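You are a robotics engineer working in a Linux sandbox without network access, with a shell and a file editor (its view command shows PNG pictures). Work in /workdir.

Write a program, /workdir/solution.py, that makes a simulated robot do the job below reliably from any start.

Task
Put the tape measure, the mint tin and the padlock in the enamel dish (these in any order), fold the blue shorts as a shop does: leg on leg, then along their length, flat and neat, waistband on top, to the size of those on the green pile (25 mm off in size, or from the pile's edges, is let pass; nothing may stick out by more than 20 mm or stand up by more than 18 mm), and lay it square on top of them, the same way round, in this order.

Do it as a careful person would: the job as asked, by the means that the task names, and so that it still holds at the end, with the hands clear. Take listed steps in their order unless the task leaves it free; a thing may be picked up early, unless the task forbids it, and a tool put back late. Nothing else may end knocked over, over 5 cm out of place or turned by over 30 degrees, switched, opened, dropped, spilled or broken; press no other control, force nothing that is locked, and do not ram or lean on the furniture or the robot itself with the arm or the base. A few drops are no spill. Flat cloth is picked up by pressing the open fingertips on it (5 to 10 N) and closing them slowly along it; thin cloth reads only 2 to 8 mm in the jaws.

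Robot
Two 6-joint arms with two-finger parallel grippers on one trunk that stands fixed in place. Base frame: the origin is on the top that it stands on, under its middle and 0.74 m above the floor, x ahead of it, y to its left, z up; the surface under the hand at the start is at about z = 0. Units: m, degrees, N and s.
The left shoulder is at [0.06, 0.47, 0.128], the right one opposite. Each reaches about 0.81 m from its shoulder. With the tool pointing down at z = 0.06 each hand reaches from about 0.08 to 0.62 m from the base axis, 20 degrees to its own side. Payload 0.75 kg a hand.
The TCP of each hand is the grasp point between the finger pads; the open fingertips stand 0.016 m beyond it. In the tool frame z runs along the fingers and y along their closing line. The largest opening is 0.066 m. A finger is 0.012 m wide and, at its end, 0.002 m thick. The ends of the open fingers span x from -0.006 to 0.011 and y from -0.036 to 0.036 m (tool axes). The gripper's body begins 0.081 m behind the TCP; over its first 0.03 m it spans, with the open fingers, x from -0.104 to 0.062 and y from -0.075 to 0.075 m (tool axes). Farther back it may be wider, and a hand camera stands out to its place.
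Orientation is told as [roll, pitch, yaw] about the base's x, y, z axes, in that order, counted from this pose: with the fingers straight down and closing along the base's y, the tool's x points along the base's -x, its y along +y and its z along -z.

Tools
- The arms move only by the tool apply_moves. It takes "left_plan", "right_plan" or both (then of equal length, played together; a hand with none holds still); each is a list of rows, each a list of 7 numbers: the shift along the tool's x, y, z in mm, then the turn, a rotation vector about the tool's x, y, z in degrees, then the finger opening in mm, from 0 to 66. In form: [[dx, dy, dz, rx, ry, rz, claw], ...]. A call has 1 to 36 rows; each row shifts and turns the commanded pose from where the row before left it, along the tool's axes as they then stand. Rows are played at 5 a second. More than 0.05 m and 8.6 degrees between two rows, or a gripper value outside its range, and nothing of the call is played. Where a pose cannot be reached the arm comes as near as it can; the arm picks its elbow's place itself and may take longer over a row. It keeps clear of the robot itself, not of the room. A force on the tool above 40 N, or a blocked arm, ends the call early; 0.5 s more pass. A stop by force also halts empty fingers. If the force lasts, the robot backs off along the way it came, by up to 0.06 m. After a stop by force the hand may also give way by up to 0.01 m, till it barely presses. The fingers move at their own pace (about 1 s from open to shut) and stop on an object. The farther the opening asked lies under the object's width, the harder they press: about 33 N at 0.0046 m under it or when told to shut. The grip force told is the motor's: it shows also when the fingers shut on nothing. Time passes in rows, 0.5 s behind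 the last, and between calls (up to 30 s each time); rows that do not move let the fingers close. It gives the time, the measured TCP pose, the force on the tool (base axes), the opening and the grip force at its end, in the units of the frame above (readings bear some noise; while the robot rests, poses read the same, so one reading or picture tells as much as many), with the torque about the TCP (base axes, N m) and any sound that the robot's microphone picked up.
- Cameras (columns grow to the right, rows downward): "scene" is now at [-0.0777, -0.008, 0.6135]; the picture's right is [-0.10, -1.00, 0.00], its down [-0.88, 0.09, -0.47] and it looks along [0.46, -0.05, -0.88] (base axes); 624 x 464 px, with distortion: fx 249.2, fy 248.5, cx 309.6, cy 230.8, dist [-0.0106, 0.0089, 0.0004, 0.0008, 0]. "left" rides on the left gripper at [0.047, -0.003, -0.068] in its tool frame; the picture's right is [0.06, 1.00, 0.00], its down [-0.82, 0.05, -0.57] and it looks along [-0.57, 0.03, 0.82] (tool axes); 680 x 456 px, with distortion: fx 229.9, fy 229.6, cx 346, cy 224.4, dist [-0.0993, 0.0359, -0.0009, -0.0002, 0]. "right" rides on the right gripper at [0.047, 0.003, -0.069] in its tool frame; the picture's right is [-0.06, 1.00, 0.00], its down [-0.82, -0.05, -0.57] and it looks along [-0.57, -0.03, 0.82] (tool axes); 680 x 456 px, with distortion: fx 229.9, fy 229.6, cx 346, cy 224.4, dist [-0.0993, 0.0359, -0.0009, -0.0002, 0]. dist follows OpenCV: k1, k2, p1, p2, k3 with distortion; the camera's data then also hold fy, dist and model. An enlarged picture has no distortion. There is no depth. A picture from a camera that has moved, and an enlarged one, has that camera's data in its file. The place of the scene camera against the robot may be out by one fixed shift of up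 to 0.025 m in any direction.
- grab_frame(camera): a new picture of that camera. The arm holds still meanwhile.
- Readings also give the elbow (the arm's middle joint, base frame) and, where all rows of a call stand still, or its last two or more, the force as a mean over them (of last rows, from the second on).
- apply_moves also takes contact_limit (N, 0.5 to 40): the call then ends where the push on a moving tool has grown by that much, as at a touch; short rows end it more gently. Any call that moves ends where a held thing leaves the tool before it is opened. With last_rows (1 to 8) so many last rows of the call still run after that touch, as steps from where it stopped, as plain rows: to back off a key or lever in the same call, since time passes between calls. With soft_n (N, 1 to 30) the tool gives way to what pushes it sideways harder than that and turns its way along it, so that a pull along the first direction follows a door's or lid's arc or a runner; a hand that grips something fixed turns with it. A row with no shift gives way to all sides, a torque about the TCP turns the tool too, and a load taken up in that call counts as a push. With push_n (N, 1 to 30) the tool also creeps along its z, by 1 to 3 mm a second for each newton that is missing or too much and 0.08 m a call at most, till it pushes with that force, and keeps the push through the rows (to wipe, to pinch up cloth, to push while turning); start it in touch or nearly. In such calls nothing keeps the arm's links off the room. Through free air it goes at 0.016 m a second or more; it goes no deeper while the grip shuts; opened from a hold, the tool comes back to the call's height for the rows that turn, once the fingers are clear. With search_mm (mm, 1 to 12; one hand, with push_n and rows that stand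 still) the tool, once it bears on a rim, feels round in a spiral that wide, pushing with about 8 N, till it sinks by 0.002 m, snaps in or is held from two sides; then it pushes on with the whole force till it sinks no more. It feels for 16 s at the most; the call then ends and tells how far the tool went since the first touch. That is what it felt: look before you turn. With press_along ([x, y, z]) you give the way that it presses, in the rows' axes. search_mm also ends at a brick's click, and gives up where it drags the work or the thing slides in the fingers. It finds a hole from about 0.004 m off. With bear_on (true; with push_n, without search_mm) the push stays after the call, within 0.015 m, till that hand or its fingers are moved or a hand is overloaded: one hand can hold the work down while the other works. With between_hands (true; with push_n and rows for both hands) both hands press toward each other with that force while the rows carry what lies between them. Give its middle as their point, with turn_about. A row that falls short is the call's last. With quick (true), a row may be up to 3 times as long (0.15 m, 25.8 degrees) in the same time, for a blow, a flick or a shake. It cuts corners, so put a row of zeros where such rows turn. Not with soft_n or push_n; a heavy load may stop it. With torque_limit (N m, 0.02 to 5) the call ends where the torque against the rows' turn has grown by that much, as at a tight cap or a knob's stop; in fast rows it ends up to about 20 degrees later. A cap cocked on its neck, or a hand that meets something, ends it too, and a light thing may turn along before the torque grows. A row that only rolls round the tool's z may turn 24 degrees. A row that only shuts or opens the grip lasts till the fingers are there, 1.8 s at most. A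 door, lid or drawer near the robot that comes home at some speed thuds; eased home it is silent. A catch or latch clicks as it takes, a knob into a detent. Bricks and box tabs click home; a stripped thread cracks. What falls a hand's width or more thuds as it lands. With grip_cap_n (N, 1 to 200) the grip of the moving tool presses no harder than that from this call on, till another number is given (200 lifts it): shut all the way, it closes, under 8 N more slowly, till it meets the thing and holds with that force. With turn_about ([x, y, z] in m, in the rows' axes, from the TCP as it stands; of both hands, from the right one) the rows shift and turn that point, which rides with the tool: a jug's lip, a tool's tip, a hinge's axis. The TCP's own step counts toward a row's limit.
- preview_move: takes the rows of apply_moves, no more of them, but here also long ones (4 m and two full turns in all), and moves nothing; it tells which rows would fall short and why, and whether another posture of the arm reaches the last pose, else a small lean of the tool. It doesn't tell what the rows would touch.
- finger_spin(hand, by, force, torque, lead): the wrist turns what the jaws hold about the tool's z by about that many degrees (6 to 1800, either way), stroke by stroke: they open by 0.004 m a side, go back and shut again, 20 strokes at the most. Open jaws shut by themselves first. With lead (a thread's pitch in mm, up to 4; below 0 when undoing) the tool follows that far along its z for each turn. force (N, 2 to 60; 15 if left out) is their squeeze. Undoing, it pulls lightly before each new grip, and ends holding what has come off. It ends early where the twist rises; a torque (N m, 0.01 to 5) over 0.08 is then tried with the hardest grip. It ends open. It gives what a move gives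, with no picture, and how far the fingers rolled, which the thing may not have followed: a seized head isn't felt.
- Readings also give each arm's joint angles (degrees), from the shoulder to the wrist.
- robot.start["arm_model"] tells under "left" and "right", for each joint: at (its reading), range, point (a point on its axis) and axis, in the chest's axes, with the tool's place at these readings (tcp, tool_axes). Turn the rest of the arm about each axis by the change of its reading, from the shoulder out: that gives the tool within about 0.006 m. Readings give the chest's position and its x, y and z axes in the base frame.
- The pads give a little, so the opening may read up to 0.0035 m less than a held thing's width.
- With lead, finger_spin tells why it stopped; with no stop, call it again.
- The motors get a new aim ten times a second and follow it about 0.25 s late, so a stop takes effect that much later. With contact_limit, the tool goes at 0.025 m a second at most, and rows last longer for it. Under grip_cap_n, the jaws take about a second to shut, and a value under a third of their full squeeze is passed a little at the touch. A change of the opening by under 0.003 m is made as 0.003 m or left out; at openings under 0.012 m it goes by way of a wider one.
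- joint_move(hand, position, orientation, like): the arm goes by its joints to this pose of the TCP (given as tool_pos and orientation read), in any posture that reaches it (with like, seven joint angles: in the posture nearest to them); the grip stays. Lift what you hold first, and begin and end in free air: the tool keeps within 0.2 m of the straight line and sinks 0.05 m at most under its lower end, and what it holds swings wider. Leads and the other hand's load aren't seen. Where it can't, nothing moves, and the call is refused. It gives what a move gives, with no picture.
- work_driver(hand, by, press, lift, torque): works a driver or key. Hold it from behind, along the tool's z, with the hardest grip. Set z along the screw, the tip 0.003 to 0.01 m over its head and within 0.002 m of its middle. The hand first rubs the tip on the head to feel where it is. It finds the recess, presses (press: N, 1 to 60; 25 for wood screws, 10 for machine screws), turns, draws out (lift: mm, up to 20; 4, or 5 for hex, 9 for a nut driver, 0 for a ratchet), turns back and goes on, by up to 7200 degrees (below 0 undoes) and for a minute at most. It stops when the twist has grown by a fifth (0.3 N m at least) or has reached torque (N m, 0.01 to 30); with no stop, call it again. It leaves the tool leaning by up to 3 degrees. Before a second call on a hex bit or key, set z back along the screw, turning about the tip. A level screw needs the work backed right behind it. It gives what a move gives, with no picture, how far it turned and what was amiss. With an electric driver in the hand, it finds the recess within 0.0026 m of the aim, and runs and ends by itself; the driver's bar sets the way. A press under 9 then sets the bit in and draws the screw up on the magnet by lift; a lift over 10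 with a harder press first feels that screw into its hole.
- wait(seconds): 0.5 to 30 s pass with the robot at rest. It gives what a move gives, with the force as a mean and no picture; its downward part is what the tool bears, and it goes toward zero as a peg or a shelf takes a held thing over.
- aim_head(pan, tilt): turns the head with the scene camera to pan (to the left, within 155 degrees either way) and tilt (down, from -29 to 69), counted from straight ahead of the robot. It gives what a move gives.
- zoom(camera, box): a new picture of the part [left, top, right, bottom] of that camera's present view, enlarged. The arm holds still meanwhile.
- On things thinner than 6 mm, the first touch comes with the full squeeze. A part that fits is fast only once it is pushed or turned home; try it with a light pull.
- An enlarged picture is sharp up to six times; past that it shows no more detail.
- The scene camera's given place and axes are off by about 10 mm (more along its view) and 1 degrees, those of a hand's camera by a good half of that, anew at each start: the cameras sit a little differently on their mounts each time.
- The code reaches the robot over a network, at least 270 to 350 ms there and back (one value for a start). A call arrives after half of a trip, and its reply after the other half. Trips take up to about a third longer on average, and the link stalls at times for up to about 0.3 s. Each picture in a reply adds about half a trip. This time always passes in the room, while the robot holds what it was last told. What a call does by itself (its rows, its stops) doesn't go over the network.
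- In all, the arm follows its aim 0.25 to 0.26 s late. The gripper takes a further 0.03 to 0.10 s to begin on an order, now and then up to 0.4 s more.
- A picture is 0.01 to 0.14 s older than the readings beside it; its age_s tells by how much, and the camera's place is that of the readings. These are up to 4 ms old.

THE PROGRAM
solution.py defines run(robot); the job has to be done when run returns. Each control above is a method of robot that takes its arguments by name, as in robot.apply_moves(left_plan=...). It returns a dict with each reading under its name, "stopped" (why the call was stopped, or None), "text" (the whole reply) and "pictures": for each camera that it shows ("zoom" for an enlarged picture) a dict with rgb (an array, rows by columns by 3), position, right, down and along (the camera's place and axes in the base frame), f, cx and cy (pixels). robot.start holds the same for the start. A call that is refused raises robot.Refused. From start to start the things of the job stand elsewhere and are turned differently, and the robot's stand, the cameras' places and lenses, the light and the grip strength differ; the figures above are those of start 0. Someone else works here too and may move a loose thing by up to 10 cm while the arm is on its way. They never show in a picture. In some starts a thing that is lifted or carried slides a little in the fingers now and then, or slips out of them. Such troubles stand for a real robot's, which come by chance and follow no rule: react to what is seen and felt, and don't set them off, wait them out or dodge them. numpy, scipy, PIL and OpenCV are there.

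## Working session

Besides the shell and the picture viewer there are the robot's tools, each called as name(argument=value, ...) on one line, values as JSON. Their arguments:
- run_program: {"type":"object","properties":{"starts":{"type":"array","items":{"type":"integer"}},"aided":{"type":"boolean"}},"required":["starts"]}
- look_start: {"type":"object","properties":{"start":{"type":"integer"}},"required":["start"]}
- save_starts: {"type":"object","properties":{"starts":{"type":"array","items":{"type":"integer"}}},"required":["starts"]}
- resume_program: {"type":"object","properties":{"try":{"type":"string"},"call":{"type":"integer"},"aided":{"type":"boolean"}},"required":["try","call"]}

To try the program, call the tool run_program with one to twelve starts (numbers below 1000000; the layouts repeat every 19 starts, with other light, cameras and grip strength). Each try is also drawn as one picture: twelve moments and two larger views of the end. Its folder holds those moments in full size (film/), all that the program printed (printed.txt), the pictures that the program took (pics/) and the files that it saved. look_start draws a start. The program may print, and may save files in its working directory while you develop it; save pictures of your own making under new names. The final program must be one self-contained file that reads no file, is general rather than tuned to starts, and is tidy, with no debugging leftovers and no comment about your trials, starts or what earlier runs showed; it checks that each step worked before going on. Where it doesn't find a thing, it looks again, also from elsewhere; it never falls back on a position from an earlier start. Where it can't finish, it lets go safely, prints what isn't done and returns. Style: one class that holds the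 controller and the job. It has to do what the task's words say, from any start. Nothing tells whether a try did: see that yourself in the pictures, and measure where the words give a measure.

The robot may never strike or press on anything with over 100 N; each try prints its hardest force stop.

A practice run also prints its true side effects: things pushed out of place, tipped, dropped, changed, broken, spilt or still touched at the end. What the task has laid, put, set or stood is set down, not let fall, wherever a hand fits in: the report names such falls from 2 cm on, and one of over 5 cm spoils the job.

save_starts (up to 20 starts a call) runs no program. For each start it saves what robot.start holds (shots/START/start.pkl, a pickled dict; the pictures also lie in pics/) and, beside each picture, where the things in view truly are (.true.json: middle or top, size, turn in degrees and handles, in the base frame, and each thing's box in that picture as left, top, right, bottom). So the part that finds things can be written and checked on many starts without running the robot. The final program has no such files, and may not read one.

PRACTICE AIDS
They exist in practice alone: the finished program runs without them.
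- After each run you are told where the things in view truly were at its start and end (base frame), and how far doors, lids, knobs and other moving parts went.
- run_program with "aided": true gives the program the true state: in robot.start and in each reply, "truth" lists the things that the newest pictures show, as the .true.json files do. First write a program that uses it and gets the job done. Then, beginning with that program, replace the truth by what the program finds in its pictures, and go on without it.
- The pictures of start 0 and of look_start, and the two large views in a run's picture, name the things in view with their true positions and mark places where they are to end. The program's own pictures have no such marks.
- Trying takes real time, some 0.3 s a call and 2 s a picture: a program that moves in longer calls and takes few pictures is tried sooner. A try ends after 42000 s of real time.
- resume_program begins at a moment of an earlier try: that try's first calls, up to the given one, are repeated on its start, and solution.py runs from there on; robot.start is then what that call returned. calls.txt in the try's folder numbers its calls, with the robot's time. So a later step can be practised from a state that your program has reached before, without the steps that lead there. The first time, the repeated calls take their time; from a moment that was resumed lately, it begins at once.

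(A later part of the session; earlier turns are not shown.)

```bash
cd /workdir; cat src/10_head.py src/90_run.py; cat sol039.py
```

```text
"""Put three small things in the dish, then spread, fold and stack the blue shorts."""
from collections import namedtuple
from itertools import product

import cv2
import numpy as np
from scipy import ndimage
from scipy.optimize import least_squares
from scipy.spatial import cKDTree
from scipy.spatial.transform import Rotation as Rot

HANDS = ("left", "right")
SIDE = {"left": 1, "right": -1}
OTHER = {"left": "right", "right": "left"}
SHOULDER = {h: np.array([0.06, 0.47 * SIDE[h], 0.128]) for h in HANDS}
UPPER_ARM, FOREARM, WRIST, FARTHEST = 0.3058, 0.300, 0.200, 0.783
FINGERS_DOWN = np.diag([-1.0, 1.0, -1.0])
TIP = 0.016
UP = np.array([0.0, 0.0, 1.0])
ROW_S = 0.2
# The part of the table that the camera's own post hides.
POST = [(0.06, 0.05, 0), (0.06, -0.05, 0), (-0.14, -0.10, 0), (-0.14, 0.10, 0)]
REST_POSTURE = {"left": [-49, -20, 0, 110, 0, 92, -80], "right": [-11, -19, 0, 97, 0, 103, -42]}

# Colour, size (across the grip, along it, height) and corner radius.
DISH_SIZE, DISH_FLOOR = (0.160, 0.125, 0.025), 0.004
LOOKS = {
    "padlock": ("yellow", (0.036, 0.032, 0.016), 0.003),
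    "mint tin": ("mint", (0.036, 0.058, 0.018), 0.005),
    "tape measure": ("yellow", (0.046, 0.046, 0.020), 0.012),
    "dish": ("red", DISH_SIZE, 0.025),
}
# Places in the dish: along it, across it, and the direction of the grip.
SLOTS = {"padlock": (-0.016, -0.027, 90), "mint tin": (0.041, 0.0, 0), "tape measure": (-0.030, 0.024, 0)}

# Outlines of the shorts, counted from the middle of the waist: along the legs, and to the left.
LENGTH = 0.48
SIDE_SEAM = np.array([(0, 0.187), (0.045, 0.187), (0.085, 0.212), (0.16, 0.244), (0.22, 0.263),
                      (0.278, 0.278), (0.36, 0.293), (LENGTH, 0.308)])
INSEAM = np.array([(LENGTH, 0.05), (0.29, 0)])
LEG_ON_LEG = np.vstack([SIDE_SEAM, INSEAM, (0, 0)])
FLAT = np.vstack([LEG_ON_LEG[:-1], LEG_ON_LEG[-3::-1] * (1, -1)])
FOLDED_LENGTH = 0.278
FOLDED = np.array([(0, 0), (0, 0.193), (0.045, 0.193), (0.083, 0.212), (0.088, 0.315), (0.22, 0.298),
                   (FOLDED_LENGTH, 0.280), (FOLDED_LENGTH, 0)])
# Where the top layer's side seam is smoothed on the folded shorts.
HIP = [(0.115, 0.226), (0.19, 0.253), (0.035, 0.187)]
PILE_TOP = 0.032
EDGE_STEP = 0.004
# Where the side seam is held for the first fold, and how far apart that is.
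BELOW_WAIST, ABOVE_HEM, SEAM_SPAN = 0.026, 0.045, 0.422
# Where the second fold lies, counted from the waist.
FOLD_AT = 0.256
# How far a hand follows its outer finger while they close on an edge.
CLOSING_SHIFT = 0.013
# The pile's middle, and how far from there its weight rests.
PILE_MIDDLE, PILE_SPREAD = np.array([0.133, 0.149]), 0.122
# The stretches of its right and left side that can be pushed, each with the bearing square to it.
PILE_SIDES = [((0.055, 0), (0.211, 0), 90), ((0.230, 0.297), (0.125, 0.310), -97)]
# Places of the pile: clear of the spread shorts, and within reach of both hands.
PILE_ASIDE, PILE_AT_HAND = (np.array([0.245, 0.430]), 0), (np.array([0.186, 0.198]), -10)
# The way of the second fold onto the pile, hems first: short of its end, and above the pile.
LANDING = [[(0.256, 0.29)], [(0.256, 0.22), (0.186, 0.15)], [(0.078, 0.09), (0.015, 0.045)]]
# How far each hand leans inward meanwhile, so that the pinched edge does not curl up.
FOLD_LEAN = {"left": 55, "right": 20}
# Where the hands end when they lay the shorts out.
NEAR, WAIST_AT, SPREAD_LANE, FOLDING_LANE = 0.135, 0.122, 0.04, 0.09
# The way that the waist faces when the shorts are laid across the table.
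ACROSS = -105
# The pull that stretches them, how fast each newton of it parts the hands, and the widest hold.
TENSION, CREEP, WIDEST = 7, 0.0056, 0.56

# So many two-handed rounds are tried before the shorts are shaken out by one hand.
PATIENCE = 6

# What the jaws read at the least on one layer of cloth, on two, and on both legs.
ONE_LAYER, TWO_LAYERS, BOTH_LEGS = 0.0003, 0.0016, 0.0028

# Where to pinch, the hand's turn, its opening, the side of the fingers on which the cloth lies (0 for both),
# and how much cloth it has to catch.
Grip = namedtuple("Grip", "point yaw opening side least", defaults=[54, 0, ONE_LAYER])
# Where to push the pile, the bearing square to its side there, how far off that bearing, and how far.
Push = namedtuple("Push", "spot square skew length")


class Unfinished(Exception):
    """A step of the job cannot be completed."""


class Setback(Exception):
    """A move with the cloth went wrong, and it has to be looked at again."""


def unit(v):
    v = np.asarray(v, float)
    return v / max(np.linalg.norm(v), 1e-12)


def heading(degrees):
    return np.array([np.cos(np.radians(degrees)), np.sin(np.radians(degrees))])


def bearing(v):
    return np.degrees(np.arctan2(v[1], v[0]))


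def wrap(degrees, period=360):
    return (degrees + period / 2) % period - period / 2


def turned(points, degrees):
    c, s = heading(degrees)
    return np.asarray(points, float) @ np.array([[c, s], [-s, c]])


def at(xy, z):
    return np.array([xy[0], xy[1], z], float)


def tool_axes(yaw, lean=0.0, toward=0.0):
    """Fingers down and turned by yaw, then leaned so that they point toward a bearing."""
    axis = at(heading(toward - 90), 0)
    turn = Rot.from_rotvec(np.radians(lean) * axis) * Rot.from_euler("z", yaw, degrees=True)
    return turn.as_matrix() @ FINGERS_DOWN


def project(pic, points):
    local = (np.reshape(points, (-1, 3)) - pic["position"]) @ pic["axes"].T
    flat = local[:, :2] / np.maximum(local[:, 2:], 1e-3)
    r2 = np.minimum((flat ** 2).sum(1, keepdims=True), 9)
    return flat * (1 + pic["dist"][0] * r2 + pic["dist"][1] * r2 ** 2) * pic["focal"] + pic["centre"]


def on_plane(pic, pixels, z=0.0):
    """Where the rays through these pixels meet the level z."""
    bent = flat = (np.reshape(pixels, (-1, 2)) - pic["centre"]) / pic["focal"]
    for _ in range(6):
        r2 = (flat ** 2).sum(1, keepdims=True)
        flat = bent / (1 + pic["dist"][0] * r2 + pic["dist"][1] * r2 ** 2)
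    rays = np.c_[flat, np.ones(len(flat))] @ pic["axes"]
    return (pic["position"] + rays * ((z - pic["position"][2]) / rays[:, 2])[:, None])[:, :2]


def colour_mask(rgb, colour):
    """Pixels of a colour, in a picture that is balanced so that the table is white."""
    r, g, b = np.moveaxis(rgb + 0.02, -1, 0)
    rules = {
        "blue": lambda: (b > 1.33 * r) & (b > 1.12 * g),
        "red": lambda: (r > 1.7 * g) & (g < 1.45 * b),
        "yellow": lambda: (r > 1.9 * b) & (g > 1.5 * b) & (r > g),
        "mint": lambda: (g > 1.35 * r) & (g > 0.97 * b) & (b > r),
        "olive": lambda: (g > 1.15 * b) & (g > 0.96 * r) & (r > 1.05 * b),
    }
    return cv2.morphologyEx(rules[colour]().astype(np.uint8), cv2.MORPH_OPEN, np.ones((3, 3)))


def outlines(mask):
    """Outer contours of a mask, the largest first."""
    found = cv2.findContours(mask, cv2.RETR_EXTERNAL, cv2.CHAIN_APPROX_NONE)[0]
    return [c[:, 0] for c in sorted(found, key=cv2.contourArea, reverse=True) if len(c) > 12]


def area(points):
    return cv2.contourArea(np.float32(points))


def centroid(outline):
    moments = cv2.moments(np.float32(outline) * 1000)
    return np.array([moments["m10"], moments["m01"]]) / max(moments["m00"], 1) / 1000


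def depth_in(outline, point):
    """How far a point lies inside an outline; negative outside it."""
    return cv2.pointPolygonTest(np.float32(outline), (float(point[0]), float(point[1])), True)


def distance(a, b):
    return np.linalg.norm(np.subtract(a, b), axis=-1)


def placed(points, place):
    """Points of a thing's own frame in the base frame; place is its origin and turn."""
    return place[0] + turned(points, place[1])


def within(points, place):
    return turned(np.subtract(points, place[0]), -place[1])


def resampled(outline):
    """An outline as evenly spaced points, counterclockwise."""
    closed = np.vstack([outline, outline[:1]])
    run = np.r_[0, np.cumsum(distance(closed[1:], closed[:-1]))]
    points = np.array([np.interp(np.arange(0, run[-1], EDGE_STEP), run, c) for c in closed.T]).T
    return points if cv2.contourArea(np.float32(points), True) > 0 else points[::-1]


def inward(edge, span):
    """For each point of an edge, the direction into the shape."""
    chord = np.roll(edge, -span, 0) - np.roll(edge, span, 0)
    return turned(chord / np.maximum(distance(chord, 0), 1e-9)[:, None], 90)


def fit_shape(edge, shape):
    """The place of a shape that suits an edge best, and the widest gaps that remain."""
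    model = resampled(shape)
    model_tree, edge_tree = cKDTree(model), cKDTree(edge)
    fits = []
    for yaw in (-30, 0, 30):
        place = centroid(edge) - turned(centroid(model), yaw), yaw
        for _ in range(16):
            (out, nearest), (back, seen) = model_tree.query(within(edge, place)), edge_tree.query(placed(model, place))
            gaps, own, real = np.r_[out, back], np.r_[model[nearest], model], np.r_[edge, edge[seen]]
            weight = 1 / (0.005 + gaps)
            own_mean, real_mean = weight @ own / weight.sum(), weight @ real / weight.sum()
            m = (own - own_mean).T * weight @ (real - real_mean)
            yaw = bearing((m[0, 0] + m[1, 1], m[0, 1] - m[1, 0]))
            place = real_mean - turned(own_mean, yaw), yaw
        fits.append((gaps.mean(), place, np.percentile(gaps, 97)))
    return min(fits, key=lambda fit: fit[0])[1:]


def pushed(place, push, part=1):
    """The place of the pile after a part of a push, which takes it along an arc."""
    length, way = part * push.length, push.square + push.skew
    turn = np.degrees(length * (push.spot - PILE_MIDDLE) @ heading(way - 90) / PILE_SPREAD ** 2)
    middle = PILE_MIDDLE + length * np.sinc(turn / 360) * heading(way + turn / 2)
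    return placed(middle - turned(PILE_MIDDLE, turn), place), place[1] + turn


def centred(place):
    """A place of the pile as the x and y of its middle, and its turn."""
    return np.r_[placed(PILE_MIDDLE, place), place[1]]


def mismatch(place, goal, tolerance):
    """How far apart two places of the pile are, in tolerances of x, y and turn."""
    return np.linalg.norm((centred(place) - centred(goal)) / tolerance)

def run(robot):
    Job(robot).run()
import sys; sys.path.insert(0,'/workdir')
from dev import *
import job
SLIP=(); REDO=()
class Stop(Exception): pass
class Dev(Job):
    def overhang(s):
        o=super().overhang(); log('== overhang','held' if s.holds('left') else 'free',o); return o
    def fold_across(s,e,p):
        log('== strip',p,round(fit_shape(e,LEG_ON_LEG)[1],3),'pile',s.pile); super().fold_across(e,p)
    def sky(s,hand,p,yaw,target,half=.2,pitch=22,park=True):
        a=s.pitched(yaw,pitch); p=np.array(p)
        s.move(*s.leaving([hand]),{hand:(at(p,max(p[2]+.06,.12)),a,66)},{hand:(p,a,66)})
        pt,ax=s.pose(hand); cam=pt+ax@(.047,0,-.068)
        d=np.array([[.06*SIDE[hand],1,0],[-.82,.05*SIDE[hand],-.57],[-.57,.03*SIDE[hand],.82]])@ax.T
        pic=dict(position=cam,axes=d,dist=[-.0993,.0359],focal=np.array([230,230]),centre=np.array([346,224]))
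        side=at(heading(yaw+90),0)*half
        px=project(pic,[np.array(target)+k*side for k in(-1,1)]); c=px.mean(0); w=abs(px[0,0]-px[1,0])/2
        box=np.clip([c[0]-w,c[1]-.45*w,c[0]+w,c[1]+.45*w],0,[679,455,679,455])
        s.robot.zoom(camera=hand,box=[int(v) for v in box])
        log('== sky')
        if park: s.park(hand)
    def side_view(s):
        m=placed(PILE_MIDDLE,s.pile); s.sky('right',(m[0]-.03,-.07,.045),88,at(m,.05),.22)
    def smooth_hip(s):
        s.overhang(); s.side_view(); super().smooth_hip()
    def stack(s):
        ok=super().stack(); log('== accepted',ok); s.side_view()
        if s.redo==1: s.redo=2; return False
        return ok
    def survey(s,whole=False):
        e=super().survey(whole)
        if not whole: log('  area %.2f flat %.3f strip %.3f'%(area(e)/area(FLAT),fit_shape(e,FLAT)[1],fit_shape(e,LEG_ON_LEG)[1]))
        return e
    def spread(s,*a,**k):
        if time.time()-s.robot.t0>s.cap or s.redo>3: raise Stop('time')
        super().spread(*a,**k); log('  hold',s.last_hold,[t for _,t in s.laid])
    cap=3300
    def shake_out(s,e):
        if s.redo: s.redo+=1
        log('  hold SHAKE'); super().shake_out(e)
        if s.redo: s.redo=9
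    def hang(s):
        d=super().hang(); log('  span %.3f drop %.2f'%(s.span(),d)); return d
    def let_go(s):
        if sys.exc_info()[1]: log('  setback',sys.exc_info()[1])
        super().let_go()
trace(Dev,'find_waistband','wide_grips','end_grips','corner_grips','seam_ends','plan_push','side_lane','front_sign','push_pile')
def run(robot,cls=Dev):
    j=make(cls,robot); j.slip=j.start_no in SLIP; j.redo=int(j.start_no in REDO)
    try:
        try: j.run()
        except Stop as e: log('STOP',e); print('STOP',e); j.check_dish()
    except Exception: log(traceback.format_exc()); print(traceback.format_exc()[-300:])
```

```bash
cd /workdir; sed -n 1,340p src/40_cloth.py
```

```text
    # ---- Handling cloth ----

    def holds(self, hand, least=ONE_LAYER):
        return self.claw[hand] == 0 and self.width(hand) > least

    def tip(self, hand):
        point, axes = self.aim[hand]
        return point + TIP * axes[:, 2]

    def felt_tip(self, hand):
        point, axes = self.pose(hand)
        return point + TIP * axes[:, 2]

    def floor(self, point):
        """The height of what the cloth lies on at a point."""
        return PILE_TOP if depth_in(placed(FOLDED, self.pile), point) > -0.008 else 0.0

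    @staticmethod
    def past_post(hand, point):
        """Whether an arm gets past the camera's post to a point."""
        return point[0] > 0.08 - 0.28 * SIDE[hand] * point[1] and distance(point, 0) > 0.11

    def can_pinch(self, hand, point):
        """Whether a point is within reach, on the table and clear of the dish and the robot."""
        return (distance(point, SHOULDER[hand][:2]) < 0.74 and 0.05 < point[0] < self.far_edge - 0.02
                and min(distance(point, SHOULDER[h][:2]) for h in HANDS) > 0.15
                and self.past_post(hand, point) and self.inset(point, self.dish) < -0.03)

    def bend(self, hand, point, axes):
        """How far the wrist is bent downward, in radians."""
        twist, bend = self.joints(hand, point, axes)[3:5]
        return bend * np.cos(twist)

    def strain(self, hand, point, axes):
        """Zero if the arm reaches a pose with its wrist neither straight enough to flip nor at its stop."""
        swing, _, _, twist, bend, _ = self.joints(hand, point, axes)
        sidelong = abs(wrap(np.degrees(swing) - self.outward(hand, point))) / 60
        return max(0, 40 * (0.002 - self.slack(hand, point, axes)), 0.3 - bend * np.cos(twist), bend - 2.05, sidelong - 1)

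    def reaching(self, hand, tip, axes, lean=0):
        """The pose with the fingertips at a point, leaned outward from these axes as nearly as wanted."""
        out = self.outward(hand, tip)
        tip = tip - max(distance(tip[:2], SHOULDER[hand][:2]) - FARTHEST, 0) * at(heading(out), 0)
        turns = [tool_axes(0, a, out) @ FINGERS_DOWN @ axes for a in sorted(range(0, 126, 3), key=lambda a: abs(a - lean))]
        poses = [(tip - TIP * turn[:, 2], turn) for turn in turns]
        return min(poses, key=lambda pose: (self.bend(hand, *pose) < 0.13, self.strain(hand, *pose)))

    def level_pinch(self, hand, tip, yaw, pitch=0, roll=0):
        """The pose nearest to this yaw and pitch that puts both fingertips down about a point."""
        out = self.outward(hand, tip)
        for turn in out + np.linspace(1, 0, 16) * np.clip(wrap(yaw - out), -135, 135):
            for slant in sorted(range(0, 49, 3), key=lambda a: abs(a - pitch)):
                axes = self.pitched(turn, slant, roll * (1 - slant / 48))
                if not self.strain(hand, tip - TIP * axes[:, 2], axes):
                    return tip - TIP * axes[:, 2], axes
        return self.reaching(hand, tip, tool_axes(out), 48)

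    def yaw(self, hand):
        """The turn of a hand about the vertical, apart from its lean."""
        quaternion = Rot.from_matrix(self.aim[hand][1] @ FINGERS_DOWN).as_quat()
        return wrap(2 * bearing(quaternion[[3, 2]]))

    @staticmethod
    def lean_apart(tips):
        """The lean that keeps the grippers' bodies clear of each other."""
        return min(220 * (0.32 - distance(*tips)), 39) if len(tips) == 2 else 0

    def holding_at(self, stop):
        """The leg that takes the hands to {hand: (fingertip point, yaw)}."""
        lean = self.lean_apart([tip for tip, _ in stop.values()])
        return {h: (*self.reaching(h, np.array(tip), tool_axes(yaw), lean), None) for h, (tip, yaw) in stop.items()}

    def carry(self, *legs, speed=0.22, **options):
        """Move with the cloth in hand, and make sure that it still is."""
        hands = [h for h in HANDS if h in legs[-1]]
        self.move(*[leg | {"speed": speed} for leg in legs], **options)
        if not all(self.holds(h) for h in hands):
            raise Setback("the cloth slipped")
        if any(distance(self.aim[h][0], legs[-1][h][0]) > 0.03 for h in hands):
            raise Setback(self.reading["stopped"] or "an arm fell short")

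    def follow_push(self, hand, way):
        """Bring the aim up to date after the hand has crept along a direction."""
        point = self.pose(hand)[0]
        lead = self.aim[hand][0] - point
        self.aim[hand] = (point + np.clip(lead + (0.004 - lead @ way) * way, -0.011, 0.011), self.aim[hand][1])

    def edge_grip(self, hand, point, deep, opening, yaw=None):
        """A grip with one finger on each side of an edge; deep is the bearing into the cloth."""
        near = self.outward(hand, point) if yaw is None else yaw
        yaw = near + wrap(deep + 90 - near, 180)
        return Grip(point + (opening / 2000 - 0.010) * heading(deep), yaw, opening, np.sign(wrap(deep - yaw)))

    def pinch(self, grips, thickness=0.004, pitch=0):
        """Press the open fingertips on the cloth at {hand: grip} and shut them."""
        poses = {}
        for hand, (point, yaw, _, side, _) in grips.items():
            tip = at(point - 0.002 * heading(self.outward(hand, point)), self.floor(point) + thickness)
            poses[hand] = self.level_pinch(hand, tip, yaw, pitch, -7 * side)
        above = {h: (point + 0.05 * UP - 0.034 * axes[:, 2], axes, grips[h].opening) for h, (point, axes) in poses.items()}
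        down = {h: (point, None, None) for h, (point, _) in poses.items()}
        if not self.move(*self.leaving(grips), above | {"speed": 0.24}, down | {"speed": 0.14}):
            raise Setback("the way to the cloth was blocked")
        press = unit(sum(-UP @ axes for _, axes in poses.values()))
        together = all(-UP @ axes @ press > 0.96 for _, axes in poses.values())
        for hands in [list(grips)] if together else [[h] for h in grips]:
            press = unit(sum(-UP @ poses[h][1] for h in hands))
            shut = {h: (poses[h][0] + CLOSING_SHIFT * np.sign(grips[h].side) * at(poses[h][1][:, 1], 0), None, 0)
                    for h in hands}
            if self.move({h: (None, None, None) for h in hands} | {"rows": 2},
                         shut | {"rows": 3 if grips[hands[0]].side else 1}, push_n=7, press_along=press.tolist()):
                for hand in hands:
                    self.follow_push(hand, poses[hand][1] @ press)
            else:
                self.move({h: (None, None, 0) for h in hands})

    def take(self, grips, edge, **how):
        """Pinch the cloth; a hand that comes up empty tries again, farther inside the outline."""
        steps = 0.008 * heading(np.arange(0, 360, 15)).T
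        for _ in range(3):
            self.pinch(grips, **how)
            grips = {h: grip._replace(point=max(grip.point + steps, key=lambda p: depth_in(edge, p)),
                                      opening=min(grip.opening + 6, 66), side=1.5 * grip.side)
                     for h, grip in grips.items() if not self.holds(h, grip.least)}
            if not grips:
                return
        self.park(*HANDS)
        raise Setback("the fingers came up empty")

    def settle(self, tips, speed=0.08):
        """Take the fingertips to {hand: point}, aiming off by as much as they trail now."""
        goals = {h: tip + self.aim[h][0] - self.pose(h)[0] for h, tip in tips.items()}
        self.move({h: (*self.reaching(h, goal, self.aim[h][1]), None) for h, goal in goals.items()} | {"speed": speed})

    def stroke_out(self, tips, ways):
        """Let go of the cloth at {hand: point} and stroke its edge out along {hand: bearing}."""
        self.move({h: (None, None, 16) for h in tips})
        self.settle({h: tip + at(0.048 * heading(ways[h]), 0) for h, tip in tips.items()})

    def release(self, tips, ways):
        self.settle(tips)
        self.stroke_out(tips, ways)

    def let_go(self):
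        """Clear the hands away; cloth that may hang from one is first laid between the dish and the pile."""
        spreading = self.last_hold != "side"
        holding = [h for h in HANDS if self.holds(h) and (self.tip(h)[2] > 0.14 or spreading and self.tip(h)[0] > 0.3)][:1]
        self.park(*[h for h in HANDS if h not in holding])
        for hand in holding:
            route = [(0.37, 0.06, 0.65), (0.43, 0.0, 0.42), (0.38, 0.0, 0.24), (0.20, 0.04, 0.04)]
            self.move(self.holding_at({hand: (at(self.tip(hand), max(self.tip(hand)[2], 0.4)), self.yaw(hand))}),
                      *[self.holding_at({hand: ((x, y * SIDE[hand] - 0.01, z), -70 * SIDE[hand])}) for x, y, z in route])
            self.last_hold, self.laid, self.patience = "any", [], PATIENCE
            self.park(hand)

    # ---- Seeing cloth ----

    def edge_in(self, pic, whole=False):
        """The outline of the largest blue patch, or of all, taken to lie on the table and over the pile."""
        edges, pile = [], placed(FOLDED, self.pile)
        mask = cv2.fillPoly(colour_mask(pic["rgb"], "blue"), [np.int32(project(pic, POST))], 0)
        for shape in outlines(mask)[:3 if whole else 1]:
            points = on_plane(pic, shape, 0.005)
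            for z in np.linspace(0, PILE_TOP, 7)[1:]:
                raised = on_plane(pic, shape, z + 0.005)
                borne = np.array([depth_in(pile, p) > 1.3 * (z - PILE_TOP) - 0.015 for p in raised])
                points[borne] = raised[borne]
            if area(shape) > 400:
                edges.append(resampled(ndimage.gaussian_filter1d(points, 1.2, axis=0, mode="wrap")))
        return np.vstack(edges) if edges else None

    def survey(self, whole=False):
        """The outline of the blue shorts."""
        for _ in range(2):
            edge = self.edge_in(self.frame("scene"), whole)
            if edge is not None:
                low, high = edge.min(0) - 0.04, edge.max(0) + 0.04
                middle = (low + high) / 2
                edge = self.edge_in(self.look(at(middle, self.floor(middle)), *(high - low) / 2), whole)
            if edge is not None:
                return edge
            self.let_go()
        raise Unfinished("the blue shorts were not found")

    def find_pile(self):
        """Find the pile; while the shorts hide its shape, it keeps its last place."""
        self.pile = self.pile_in(self.look((0.37, 0.44, 0), 0.25, 0.39)) or self.pile_in(self.frame("scene")) or self.pile
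        if self.pile is None:
            raise Unfinished("the green pile was not found")

    def pile_in(self, pic):
        """The place of the pile in a picture: bare, partly covered, or with the folded shorts on it."""
        table = [(0.08, 0, 0), (self.far_edge + 0.05, 0, 0), (self.far_edge + 0.05, 0.86, 0), (0.08, 0.86, 0)]
        table = cv2.fillPoly(np.zeros(pic["rgb"].shape[:2], np.uint8), [np.int32(project(pic, table))], 1)
        olive, blue = (colour_mask(pic["rgb"], colour) & table for colour in ("olive", "blue"))
        views = [(olive, cv2.dilate(blue, np.ones((13, 13))), PILE_TOP - 0.008, 0.3)]
        if self.pile:
            views.append((olive | blue, 0 * blue, PILE_TOP + 0.016, 0.85))
        for mask, hidden, top, least in views:
            for shape in outlines(cv2.morphologyEx(mask, cv2.MORPH_CLOSE, np.ones((7, 7))))[:1]:
                if least < area(on_plane(pic, shape, top)) / area(FOLDED) < 1.3:
                    place, misfit = self.fit_pile(pic, shape, hidden, top)
                    if misfit < 0.012:
                        return place
        return None

    def fit_pile(self, pic, shape, hidden, top):
        """The place of the pile that suits the rims of its silhouette, as far as they show, and the misfit."""
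        ways, outline = heading(np.arange(0, 360, 10)), on_plane(pic, shape, top / 2)
        columns, rows = shape[(outline @ ways).argmax(0)].T
        ways = ways[:, hidden[rows, columns] == 0]
        if ways.shape[1] < 15:
            return None, np.inf
        reach = np.minimum(*[(on_plane(pic, shape, z) @ ways).max(0) for z in (0, top)]) + 0.006
        fits = [least_squares(lambda p: (placed(FOLDED, (p[:2], p[2])) @ ways).max(0) - reach, [*origin, yaw],
                              loss="soft_l1", f_scale=0.003, x_scale=[0.01, 0.01, 3])
                for origin, yaw in filter(None, (self.pile, fit_shape(resampled(outline), FOLDED)[0]))]
        best = min(fits, key=lambda fit: fit.cost)
        return (best.x[:2], best.x[2]), abs(best.fun).mean()

    @staticmethod
    def stitching(pic, edge, deep):
        """How clearly the waistband's two rows of stitches run beside each point of an edge."""
        shade = np.log(cv2.GaussianBlur(pic["raw"]["rgb"].astype(np.float32).mean(2), (0, 0), 0.9) + 5)
        strip = np.array([[(a, b) for b in np.arange(-0.021, 0.022, 0.0015)] for a in np.arange(0, 0.070, 0.001)])
        best = np.zeros(len(edge))
        for turn in (-14, -7, 0, 7, 14):
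            across = turned(deep, turn)
            grid = edge[:, None, None] + np.einsum("abk,nkj->nabj", strip, np.stack([across, turned(across, 90)], 1))
            pixels = project(pic, np.insert(grid, 2, 0.005, axis=3))
            tone = ndimage.map_coordinates(shade, pixels.T[::-1], order=1, mode="nearest").reshape(grid.shape[:3])
            tone = ndimage.uniform_filter1d(tone, 5, axis=2)
            before, after = np.roll(tone, 3, 1), np.roll(tone, -3, 1)
            groove = np.clip(np.minimum(before, after) - tone, -0.01, 0.04)
            groove[ndimage.maximum_filter1d(abs(before - after), 7, axis=1) > 0.22] = -0.01
            line = ndimage.maximum_filter1d(groove, 3, axis=1).mean(2)
            line -= np.maximum(np.median(line[:, 8:64], axis=1), 0)[:, None]
            second = ndimage.maximum_filter1d(line, 13, axis=1)
            best = np.maximum(best, np.minimum(line[:, 9:26], second[:, 39:56]).max(1))
        return best

    def stitching_along(self, edge):
        """Look closely for stitches along all of an edge."""
        score, deep, unseen = np.zeros(len(edge)), inward(edge, 5), np.ones(len(edge), bool)
        while unseen.sum() > 12:
            rest = edge[unseen]
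            first = rest[np.argmax(rest[:, 1])]
            part = unseen & (abs(edge - first) < (0.26, 0.26)).all(1)
            covered = np.vstack([edge[part], edge[part] + 0.06 * deep[part]])
            low, high = covered.min(0) - 0.02, covered.max(0) + 0.02
            score[part] = self.stitching(self.look(at((low + high) / 2, 0), *(high - low) / 2), edge[part], deep[part])
            unseen &= ~part
        return score

    def find_waistband(self, edge):
        """The two ends of the straight stretch of the outline along which the waistband runs."""
        size = len(edge)
        total = np.cumsum(np.tile(np.minimum(self.stitching_along(edge), 0.016) - 0.007, 2))
        merit, first, count = max((total[i + n] - total[i], i, n) for i in range(size) for n in range(10, 100))
        if merit < 0.15:
            return None
        edge = np.roll(edge, size // 2 - first - count // 2, 0)
        seed = edge[size // 2 - count // 2:][:count]
        own = within(edge, (seed.mean(0), bearing(seed[count // 2:].mean(0) - seed[:count // 2].mean(0))))
        stretches = ndimage.label(abs(own[:, 1]) < 0.04)[0]
        straight = stretches == stretches[size // 2]
        return [edge[straight][np.argmax(own[straight] @ (end, -1))] for end in (-1, 1)]

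    def front_sign(self, edge, place):
        """How clearly the spread shorts show their front, whose waistband lies short of the back's."""
        own = within(edge, place)
        middle = edge[(own[:, 0] < 0.1) & (abs(own[:, 1]) < 0.09)]
        if not len(middle):
            return np.inf
        deep = np.tile(heading(place[1]), (len(middle), 1))
        pic = self.look(at(placed((0.08, 0), place), 0), 0.16, 0.22)
        return max(np.median(self.stitching(pic, middle + short * deep, deep)) for short in np.arange(0.014, 0.05, 0.008))

    # ---- Spreading ----

    def abreast(self, x, z, span, lane=SPREAD_LANE):
        return self.holding_at({h: ((x, lane + SIDE[h] * span / 2, z), -90 * SIDE[h]) for h in HANDS})

    def span(self):
        return distance(*map(self.tip, HANDS))

    def stretch(self, *legs):
        """Carry the cloth while the hands creep apart until it is taut."""
        turns = [(h, leg[h][1]) for leg in legs for h in HANDS]
        apart = unit(sum(SIDE[h] * axes[1] for h, axes in turns))
        self.carry(*legs, push_n=TENSION, press_along=apart.tolist())
        for hand in HANDS:
            self.follow_push(hand, self.aim[hand][1] @ apart)

    def hang(self):
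        """Raise both hands and part them until the cloth is taut; gives how far it hangs down."""
        x, z = 0.40, 0.52
        rise = {h: (at(self.tip(h), 0.14), self.yaw(h)) for h in HANDS}
        self.carry(self.holding_at(rise), self.abreast(x, z, self.span()))
        for gain in (0.055, 0.10, 0.14, 0.14):
            before = self.span()
            gain = min(gain, WIDEST - before)
            if gain > 0.03:
                self.stretch(self.abreast(x, z, before) | {"rows": gain / (CREEP * TENSION * ROW_S)})
            if self.span() < before + 0.75 * gain:
                break
        pic, drops = self.frame("scene"), np.arange(0, LENGTH - 0.012, 0.005)
        across = SPREAD_LANE + np.linspace(-0.4, 0.4, 21) * self.span()
        pixels = project(pic, [(x, y, z - drop) for y in across for drop in drops])
        blue = ndimage.map_coordinates(colour_mask(pic["rgb"], "blue"), pixels.T[::-1], order=0)
        return drops[blue.reshape(len(across), -1).any(0)].max(initial=0.2)

    def lay_out(self, drop):
        """Sweep the hanging cloth onto the table, drawing it toward the robot."""
        span, near = self.span(), np.clip(0.54 - drop, NEAR, 0.18)
        far = min(0.61, near + drop + 0.16)
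        route = [(far, drop + 0.03), (far - 0.05, drop - 0.01), (far - 0.13, drop - 0.04), (near + 0.09, 0.10)]
        lane, last_span = max(SPREAD_LANE, self.side_lane() + span / 2), min(span, 0.52)
        self.carry(*[self.abreast(x, z, span, lane) for x, z in route],
                   self.abreast(near, 0.015, last_span, min(lane, 0.30 - last_span / 2)))

    def lay_across(self):
        """Lay the shorts with the waist to the right, so that the hands take it the other way round next."""
        route = [((0.46, 0.26), 0.50, 45), ((0.45, 0.25), 0.42, 40), ((0.39, 0.10), 0.22, 10),
                 ((0.345, -0.07), 0.04, ACROSS + 90)]
        half = self.span() / 2
        self.carry(*[self.holding_at({"left": (at(middle + half * heading(line), z), -135),
                                      "right": (at(middle - half * heading(line), z), line)}) for middle, z, line in route])

    def lay_flat(self):
        """Lower the shorts by the waist behind the table and draw them over its edge, which opens the legs."""
        span, lane, edge = self.span(), FOLDING_LANE, self.far_edge
        self.carry(self.abreast(0.68, 0.50, span - 0.02, 0), self.abreast(edge + 0.10, 0.30, span - 0.02, 0),
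                   self.abreast(edge + 0.06, 0.07, span - 0.01, lane))
        route = [(edge - 0.05, 0.04), (edge - 0.16, 0.10), (0.32, 0.18)]
        self.stretch(*[self.abreast(x, z, span, lane) for x, z in route])
        span, near = self.span(), WAIST_AT + 0.03
        self.carry(self.abreast(near + 0.08, 0.11, span, lane), self.abreast(near, 0.025, span - 0.012, lane))
        self.release({h: at(self.tip(h), 0.008) for h in HANDS}, {h: 165 * SIDE[h] for h in HANDS})
        # A finger may have got inside the waistband, which drops off it only when slack.
```

```bash
cd /workdir; sed -n 340,680p src/40_cloth.py
```

```text
        # A finger may have got inside the waistband, which drops off it only when slack.
        self.step("left", self.aim["left"][0] + (0, -0.05, 0.07))

    def share_out(self, points):
        """Two points as a grip for each hand, facing each other; None if the hands cannot take them."""
        for left, right in sorted([points, points[::-1]], key=lambda pair: pair[1][1]):
            if self.can_pinch("left", left) and self.can_pinch("right", right) and unit(left - right)[1] > -0.3:
                return {"left": Grip(left, bearing(right - left)), "right": Grip(right, bearing(left - right))}
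        return None

    def end_grips(self, ends):
        """Grips across both ends of a run of the outline, or as near to them as the hands reach."""
        along, length = bearing(ends[1] - ends[0]), distance(*ends)
        for first, last in sorted(product(np.arange(0.02, 0.2, 0.03), repeat=2), key=sum):
            grips = self.share_out(placed([(first, 0), (length - last, 0)], (ends[0], along)))
            if grips and length - first - last > 0.11:
                return {h: self.edge_grip(h, grip.point, along + 90, 46, grip.yaw) for h, grip in grips.items()}
        return None

    def corner_grips(self, edge):
        """Grips on the two far corners if they lie abreast, as the ends of a creased waistband do."""
        corners = np.array([edge[np.argmax(edge @ heading(turn))] - 0.04 * heading(turn) for turn in (25, -25)])
        along, across = abs(corners[0] - corners[1])
        return along < 0.06 and across > 0.145 and self.share_out(corners)

    def times_held(self, point):
        """In how many rounds in a row the part of the cloth that lies at a point has been held."""
        gap, times = min([(distance(point, spot), times) for spot, times in self.laid], default=(0, 0))
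        return times if gap < 0.22 else 0

    def wide_grips(self, edge, band):
        """Grips far apart: on the legs if the waistband shows, else on the far tip and a fresh end, or across."""
        spots, deep = edge[::3], inward(edge, 8)[::3]
        inside = spots + deep * (0.03 + 0.016 * np.maximum(-deep[:, :1], 0))
        apart = distance(spots[:, None], spots)
        if band:
            bonus = distance(spots[:, None], np.linspace(*band)).min(1)
            merit = apart + 1.2 * (bonus[:, None] + bonus)
        elif self.last_hold:
            merit = apart + 4 * spots[:, :1] - 0.3 * np.array([self.times_held(p) > 1 for p in inside])
        else:
            merit = (spots @ heading(75))[:, None] + spots @ heading(-75)
        reached = np.array([any(self.can_pinch(h, p) for h in HANDS) and depth_in(edge, p) > 0.018 for p in inside])
        pairs = sorted(np.argwhere(reached[:, None] & reached & (apart > 0.17)), key=lambda pair: -merit[tuple(pair)])
        return next(filter(None, (self.share_out(inside[pair]) for pair in pairs)), None)

    def shake_out(self, edge):
        """Lift the shorts by their top layer with one hand, so that folds fall open, and lay them in the middle."""
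        spots = [(h, p) for h in HANDS for depth in (0.03, 0.07) for p in (edge + depth * inward(edge, 8))[::4]
                 if self.can_pinch(h, p)]
        if not spots:
            raise Unfinished("the blue shorts are out of reach")
        merit = [3 * depth_in(edge, point) - distance(point, SHOULDER[hand][:2]) / 4 for hand, point in spots]
        hand, point = spots[np.argmax(merit + self.chance.uniform(0, 0.08, len(spots)))]
        self.take({hand: Grip(point, self.outward(hand, point))}, edge, thickness=0.012)
        self.carry(self.holding_at({hand: (at(point, 0.3), self.yaw(hand))}))
        self.let_go()

    def choose_hold(self, edge, nearly_flat):
        """The best hold that the shorts offer, and its grips."""
        across = self.last_hold == "across"
        if nearly_flat or across or self.last_hold == "waist":
            band = [edge[np.argmax(edge @ heading((ACROSS if across else 180) + turn))] for turn in (-31, 31)]
        else:
            band = area(edge) > 0.27 * area(FLAT) and self.find_waistband(edge)
        if nearly_flat or across or band and (band[1] - band[0])[1] > 0.26:
            grips = self.end_grips(band)
        else:
            pleated = self.last_hold == "legs" and area(edge) > 0.55 * area(FLAT)
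            grips = (pleated or not band and self.last_hold == "any") and self.corner_grips(edge)
        if grips:
            return "waist", grips
        return "legs" if band else "any", self.patience > 0 and self.wide_grips(edge, band)

    def spread(self, edge, nearly_flat, turn_over):
        """One round of taking a better hold, letting the shorts hang out and laying them down.

        A hold by both legs leaves the waistband flat at the far side, and a hold by its ends lays all flat.
        """
        hold, grips = self.choose_hold(edge, nearly_flat)
        if not grips or self.patience < -3:
            return self.shake_out(edge)
        times = {h: 1 + self.times_held(grips[h].point) for h in HANDS}
        self.last_hold, self.laid, self.patience = None, [], self.patience - 1
        self.take(grips, edge, pitch=self.lean_apart([grip.point for grip in grips.values()]),
                  thickness=0.004 if hold == "waist" else 0.010)
        drop = self.hang()
        if not (hold == "waist" and 0.27 < self.span() < 0.41 and drop > 0.42):
            self.lay_out(drop)
            self.laid = [(self.tip(h)[:2], times[h]) for h in HANDS]
        elif turn_over:
            self.lay_across()
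            hold = "across"
        else:
            self.lay_flat()
        self.park(*HANDS)
        self.last_hold = hold

    # ---- Folding and stacking ----

    @staticmethod
    def sides_at(edge, place, along):
        """How far to the right and to the left the cloth reaches, this far from the waist."""
        own = within(edge, place)
        across = own[abs(own[:, 0] - along) < 0.008, 1]
        if not len(across):
            raise Setback("the shorts do not lie as expected")
        return across.min(), across.max()

    def side_points(self, edge, place, along):
        """The points of the right and the left edge, this far from the waist."""
        return placed([(along, across) for across in self.sides_at(edge, place, along)], place)

    def seam_ends(self, edge, yaw, side):
        """Where the hands take one side of the shorts: at the waistband, and a little above the hem."""
        waist, hem = (edge[np.argmax(edge @ heading(yaw + side * way))] for way in (150, 50))
        own = within(edge, (hem, yaw))
        above = abs(own[:, 0] + ABOVE_HEM) < 0.008
        if not above.any():
            raise Setback("the shorts do not lie as expected")
        return {"left": waist + BELOW_WAIST * heading(yaw), "right": edge[above][np.argmax(side * own[above, 1])]}

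    def fold_legs(self, edge, place, ends):
        """Lift the right half, draw the shorts to the right by it, and lay it over onto the left half."""
        self.take({h: self.edge_grip(h, ends[h], place[1] + 90, 36, 0)._replace(least=TWO_LAYERS) for h in HANDS}, edge)
        held = {h: within(self.felt_tip(h)[:2], place) for h in HANDS}
        aside, span = (np.array([WAIST_AT, self.side_lane()]), -12), max(self.span(), SEAM_SPAN) + 0.012

        def taut(tips):
            # A slack seam would flop over and end up folded back.
            return tips | {"right": tips["left"] + span * unit(tips["right"] - tips["left"])}

        def leg(tips, lean=0, pitch=0):
            tips = taut(tips)
            return {"left": (*self.reaching("left", tips["left"], tool_axes(0, pitch, 180), lean), None),
                    "right": (*self.reaching("right", tips["right"], tool_axes(0)), None)}

        def raised(spot, out, up, pitch=0):
            return leg({h: at(placed((along, 0), spot) + (0, out * across), -up * across)
                        for h, (along, across) in held.items()}, pitch=pitch)

        def short_of(back, up):
            return leg({h: goals[h] + held[h][1] * np.array([0, back, -up]) for h in HANDS}, 40)

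        # The pitch takes the left wrist out of the view of the other end of the waistband.
        self.carry(raised(place, 0.9, 0.4), raised(place, 0.6, 0.95, 5), raised(aside, 0.38, 1.0, 14), speed=0.16)
        edge = self.survey(whole=True)
        goals = self.seam_ends(edge[edge[:, 0] < self.far_edge + 0.04], 0, 1)
        if any(distance(goals[h], aside[0] + turned(held[h] * (1, -1), -3)) > 0.12 for h in HANDS):
            raise Setback("the left half does not lie as expected")
        goals = taut({h: at(goals[h] - (0, 0.006), z) for h, z in zip(HANDS, (0.014, 0.022))})
        self.carry(short_of(0.9, 0.8), short_of(0.3, 0.3), short_of(0.04, 0.08), speed=0.16)
        self.release(goals, {"left": 95, "right": 85})
        self.park(*HANDS)

    def smooth_hip(self):
        """Turn out the side seam on top of the pile: one finger holds the cloth while the other opens over it."""
        out = at(heading(self.pile[1] + 100), 0)
        for spot in placed(HIP, self.pile):
            point, axes = self.level_pinch("left", at(spot, PILE_TOP + 0.014) - 0.045 * out, bearing(out) - 90, roll=-5)
            self.move(*self.leaving(["left"]), {"left": (point + 0.06 * UP, axes, 0)},
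                      {"left": (point, None, None), "speed": 0.14})
            self.move({"left": (None, None, None), "rows": 2}, {"left": (point + 0.033 * axes[:, 1], None, 66), "rows": 5},
                      push_n=3, press_along=(-UP @ axes).tolist())
            self.aim["left"] = self.pose("left")[0], axes
        self.park("left")

    def push_pile(self, push):
        """Slide the pile with both fingertips against the side of its lowest pair; False if they cannot get there."""
        def behind(part, gap, z):
            place = pushed(self.pile, push, part)
            axes = self.pitched(place[1] + push.square + 180, -22)
            tip = at(placed(push.spot - gap * heading(push.square), place), z)
            return {"left": (tip - TIP * axes[:, 2], axes, 66), "speed": 0.1}

        for gap in (0.025, 0.05):
            down = self.move(behind(0, gap + 0.01, 0.12) | {"speed": 0.24}, behind(0, gap, 0.008))
            if down and self.felt_tip("left")[2] < 0.019:
                parts = np.linspace(0, 1, 2 + int(push.length / 0.06))
                done = self.move(*[behind(part, 0, 0.012) for part in parts], behind(1, 0.035, 0.03))
                self.pile = pushed(self.pile, push, 1 if done else 0.5)
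                self.park("left")
                return True
        self.park("left")
        return False

    def trespass(self, place):
        """How far the pile would reach over the table's edges, onto the left arm's foot or into the shorts' lane."""
        x, y = placed(FOLDED, place).T
        return np.max([0 * x, x - self.far_edge, y - 0.77, np.minimum(0.18 - x, y - 0.35), 0.145 - y])

    def plan_push(self, goal, tolerance):
        """The first of the one or two pushes that bring the pile nearest to a place."""
        pushes = [Push(spot, square, skew, length) for first, last, square in PILE_SIDES
                  for spot, skew, length in product(np.linspace(first, last, 9), (-6, 0, 6), np.arange(0.015, 0.32, 0.012))]
        after, before = [pushed(self.pile, push) for push in pushes], [pushed(goal, push, -1) for push in pushes]
        reached = np.array([centred(place) for place in after]) / tolerance
        direct = distance(reached, centred(goal) / tolerance)
        gap, second = cKDTree([centred(place) / tolerance for place in before]).query(reached)
        risk = np.array([6 * push.length ** 2 for push in pushes])
        cost = risk + np.minimum(direct, gap + 0.5 + risk[second])
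        return pushes[np.argmin(cost + [100 * self.trespass(place) for place in after])]

    def slide_pile(self, goal, tolerance):
        """Push the pile until it lies near enough to a place."""
        for pushes in range(12):
            self.find_pile()
            if mismatch(self.pile, goal, tolerance) < min(1.1 + 0.15 * pushes, 1.7):
                return
            self.push_pile(self.plan_push(goal, tolerance))
        raise Unfinished("the pile could not be slid to its place")

    def side_lane(self):
        """How far to the right the shorts can lie beside the dish."""
        ys = np.arange(-0.19, 0, 0.005)
        return next(y for y in ys if max(self.inset((x, y), self.dish) for x in np.arange(0.1, 0.6, 0.01)) < -0.05)

    def folding_pose(self, hand, tip, yaw):
        """The pose that takes a hand's end of the fold to a point, leaned inward as far as its wrist allows."""
        tip = tip + UP * max(self.aim[hand][0][2] - self.pose(hand)[0][2] - 0.004, 0)
        poses = [self.reaching(hand, tip, tool_axes(yaw, lean, yaw - 90 * SIDE[hand]))
                 for lean in range(FOLD_LEAN[hand], -1, -5)]
        return min(poses, key=lambda pose: self.strain(hand, *pose))

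    def fold_across(self, edge, place):
        """Lift the shorts by the line of the second fold, so that they hang doubled, and lay them on the pile."""
        waist, hip = (self.side_points(edge, place, along)[0] for along in (0.04, 0.23))
        place = waist, bearing(hip - waist)
        own = within(edge, place)
        place = placed((np.median(own[(own[:, 0] < 0.03) & (abs(own[:, 1] - 0.09) < 0.06), 0]), 0), place), place[1]
        # A slant of the fold swings the hem's corner in or out, to the pile's width.
        slant = np.clip(0.3 * (0.320 - within(edge, place)[:, 1].max()), -0.005, 0.006)
        along = {h: FOLD_AT + SIDE[h] * slant for h in HANDS}
        right, left = self.side_points(edge, place, along["right"])[0], self.side_points(edge, place, along["left"])[1]
        opening = np.clip(44 + 1000 * (distance(left, right) - 0.278), 44, 66)
        self.take({"left": self.edge_grip("left", left, place[1] - 90, opening, 0)._replace(least=BOTH_LEGS),
                   "right": self.edge_grip("right", right, place[1] + 90, 40, 0)}, edge, thickness=0.005)
        held = {h: np.array([along[h], within(self.felt_tip(h)[:2], place)[1]]) for h in HANDS}

        def tips(spot, short, z):
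            return {h: at(placed(held[h] - (short, 0), spot), z) for h in HANDS}

        def leg(spot, short, z):
            return {h: (*self.folding_pose(h, tip, spot[1]), None) for h, tip in tips(spot, short, z).items()}

        shift = np.array([0.0, 0.008])
        for leeway in (1.0, 1.15, 1.3, np.inf):
            self.carry(leg(place, 0.02, 0.15), leg(place, 0.09, 0.33), speed=0.18)
            place = placed(shift, self.pile), self.pile[1]
            for route in LANDING:
                self.carry(*[leg(place, short, PILE_TOP + z) for short, z in route], speed=0.15)
            self.settle(tips(place, -0.005, PILE_TOP + 0.020))
            near, right, _, left = self.overhang()
            if not leeway < max(abs(near) / 0.014, abs(right - left) / 0.016, abs(right + left) / 0.021) < 4:
                break
            shift = np.clip(shift + (0.5 * near, 0.4 * (right - left)), -0.035, 0.035)
        self.stroke_out(tips(place, -0.005, PILE_TOP + 0.020), {h: place[1] + 90 * SIDE[h] for h in HANDS})
        self.park(*HANDS)
        self.smooth_hip()

    def overhang(self):
        """How far the shorts reach beyond the pile's near, right, far and left edge."""
        pic = self.look(at(placed(PILE_MIDDLE, self.pile), PILE_TOP), 0.23, 0.25)
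        shapes = outlines(colour_mask(pic["rgb"], "blue"))
        if not shapes:
            raise Setback("the shorts are not on the pile")
        low, high = (within(on_plane(pic, shapes[0], PILE_TOP + z), self.pile) for z in (0.006, 0.016))
        return np.r_[-low.min(0), high.max(0) - FOLDED.max(0)]

    def stack(self):
        """Fold the shorts, which should lie leg on leg, onto the pile; True if they come out neat."""
        edge = self.survey()
        place, misfit = fit_shape(edge, LEG_ON_LEG)
        if misfit > 0.045:
            self.last_hold, self.patience = None, 0
            raise Setback("they do not lie leg on leg")
        # The pile stays near the x of its home, and leaves room for a finger beside the shorts.
        least = min(centred(self.home)[0] - 0.18, 0.22), self.side_points(edge, place, FOLD_AT)[1, 1] + 0.095
        self.slide_pile((np.maximum(PILE_AT_HAND[0], least), PILE_AT_HAND[1]), (0.04, 0.014, 9))
        edge = self.survey()
        self.patience = 0
        self.fold_across(edge, fit_shape(edge, LEG_ON_LEG)[0])
        over = self.overhang()
        return over.max() < 0.020 and abs(np.r_[over, over[:2] + over[2:]]).max() < 0.025

    def advance(self):
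        """Look at the shorts and do the next thing that they need; True once they lie neatly on the pile."""
        if self.last_hold == "side":
            return self.stack()
        self.find_pile()
        cleared = (placed(FOLDED, self.pile)[:, 1].min() > PILE_ASIDE[0][1] - 0.045
                   or self.push_pile(self.plan_push(PILE_ASIDE, (0.08, 0.02, 12))))
        edge = self.survey()
        place, misfit = fit_shape(edge, FLAT)
        nearly_flat = area(edge) > 0.78 * area(FLAT) and misfit < 0.11
        front = self.front_sign(edge, place) if nearly_flat else np.inf
        ends = misfit < 0.035 and front > self.front_mark and self.seam_ends(edge, place[1], -1)
        if not cleared or self.setbacks > 2:
            self.setbacks = 0
            self.shake_out(edge)
        elif ends and self.past_post("left", ends["left"]):
            self.last_hold = "side"
            self.fold_legs(edge, place, ends)
        else:
            self.spread(edge, nearly_flat, turn_over=front <= self.front_mark)
            if self.last_hold == "across":
                self.front_mark = 0.95 * front
        return False

    def stack_shorts(self):
        self.find_pile()
        self.home = self.pile
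        try:
            for _ in range(36):
                try:
                    if self.advance():
                        return
                    self.setbacks = 0
                except Setback as setback:
                    print(f"Looking at the shorts again: {setback}.")
                    self.setbacks += 1
                    self.let_go()
            raise Unfinished("the shorts did not come out neat")
        finally:
            self.let_go()
            self.slide_pile(self.home, (0.024, 0.024, 13))

    def run(self):
        steps = {"the things put in the dish": self.fill_dish, "the shorts folded and on the pile": self.stack_shorts,
                 "the last look at the dish": self.check_dish}
        try:
            self.calibrate()
            for name, step in list(steps.items()):
                step()
                del steps[name]
        except (Unfinished, self.robot.Refused) as problem:
            self.let_go()
            print(f"Not done: {', '.join(steps)} ({problem}).")
```

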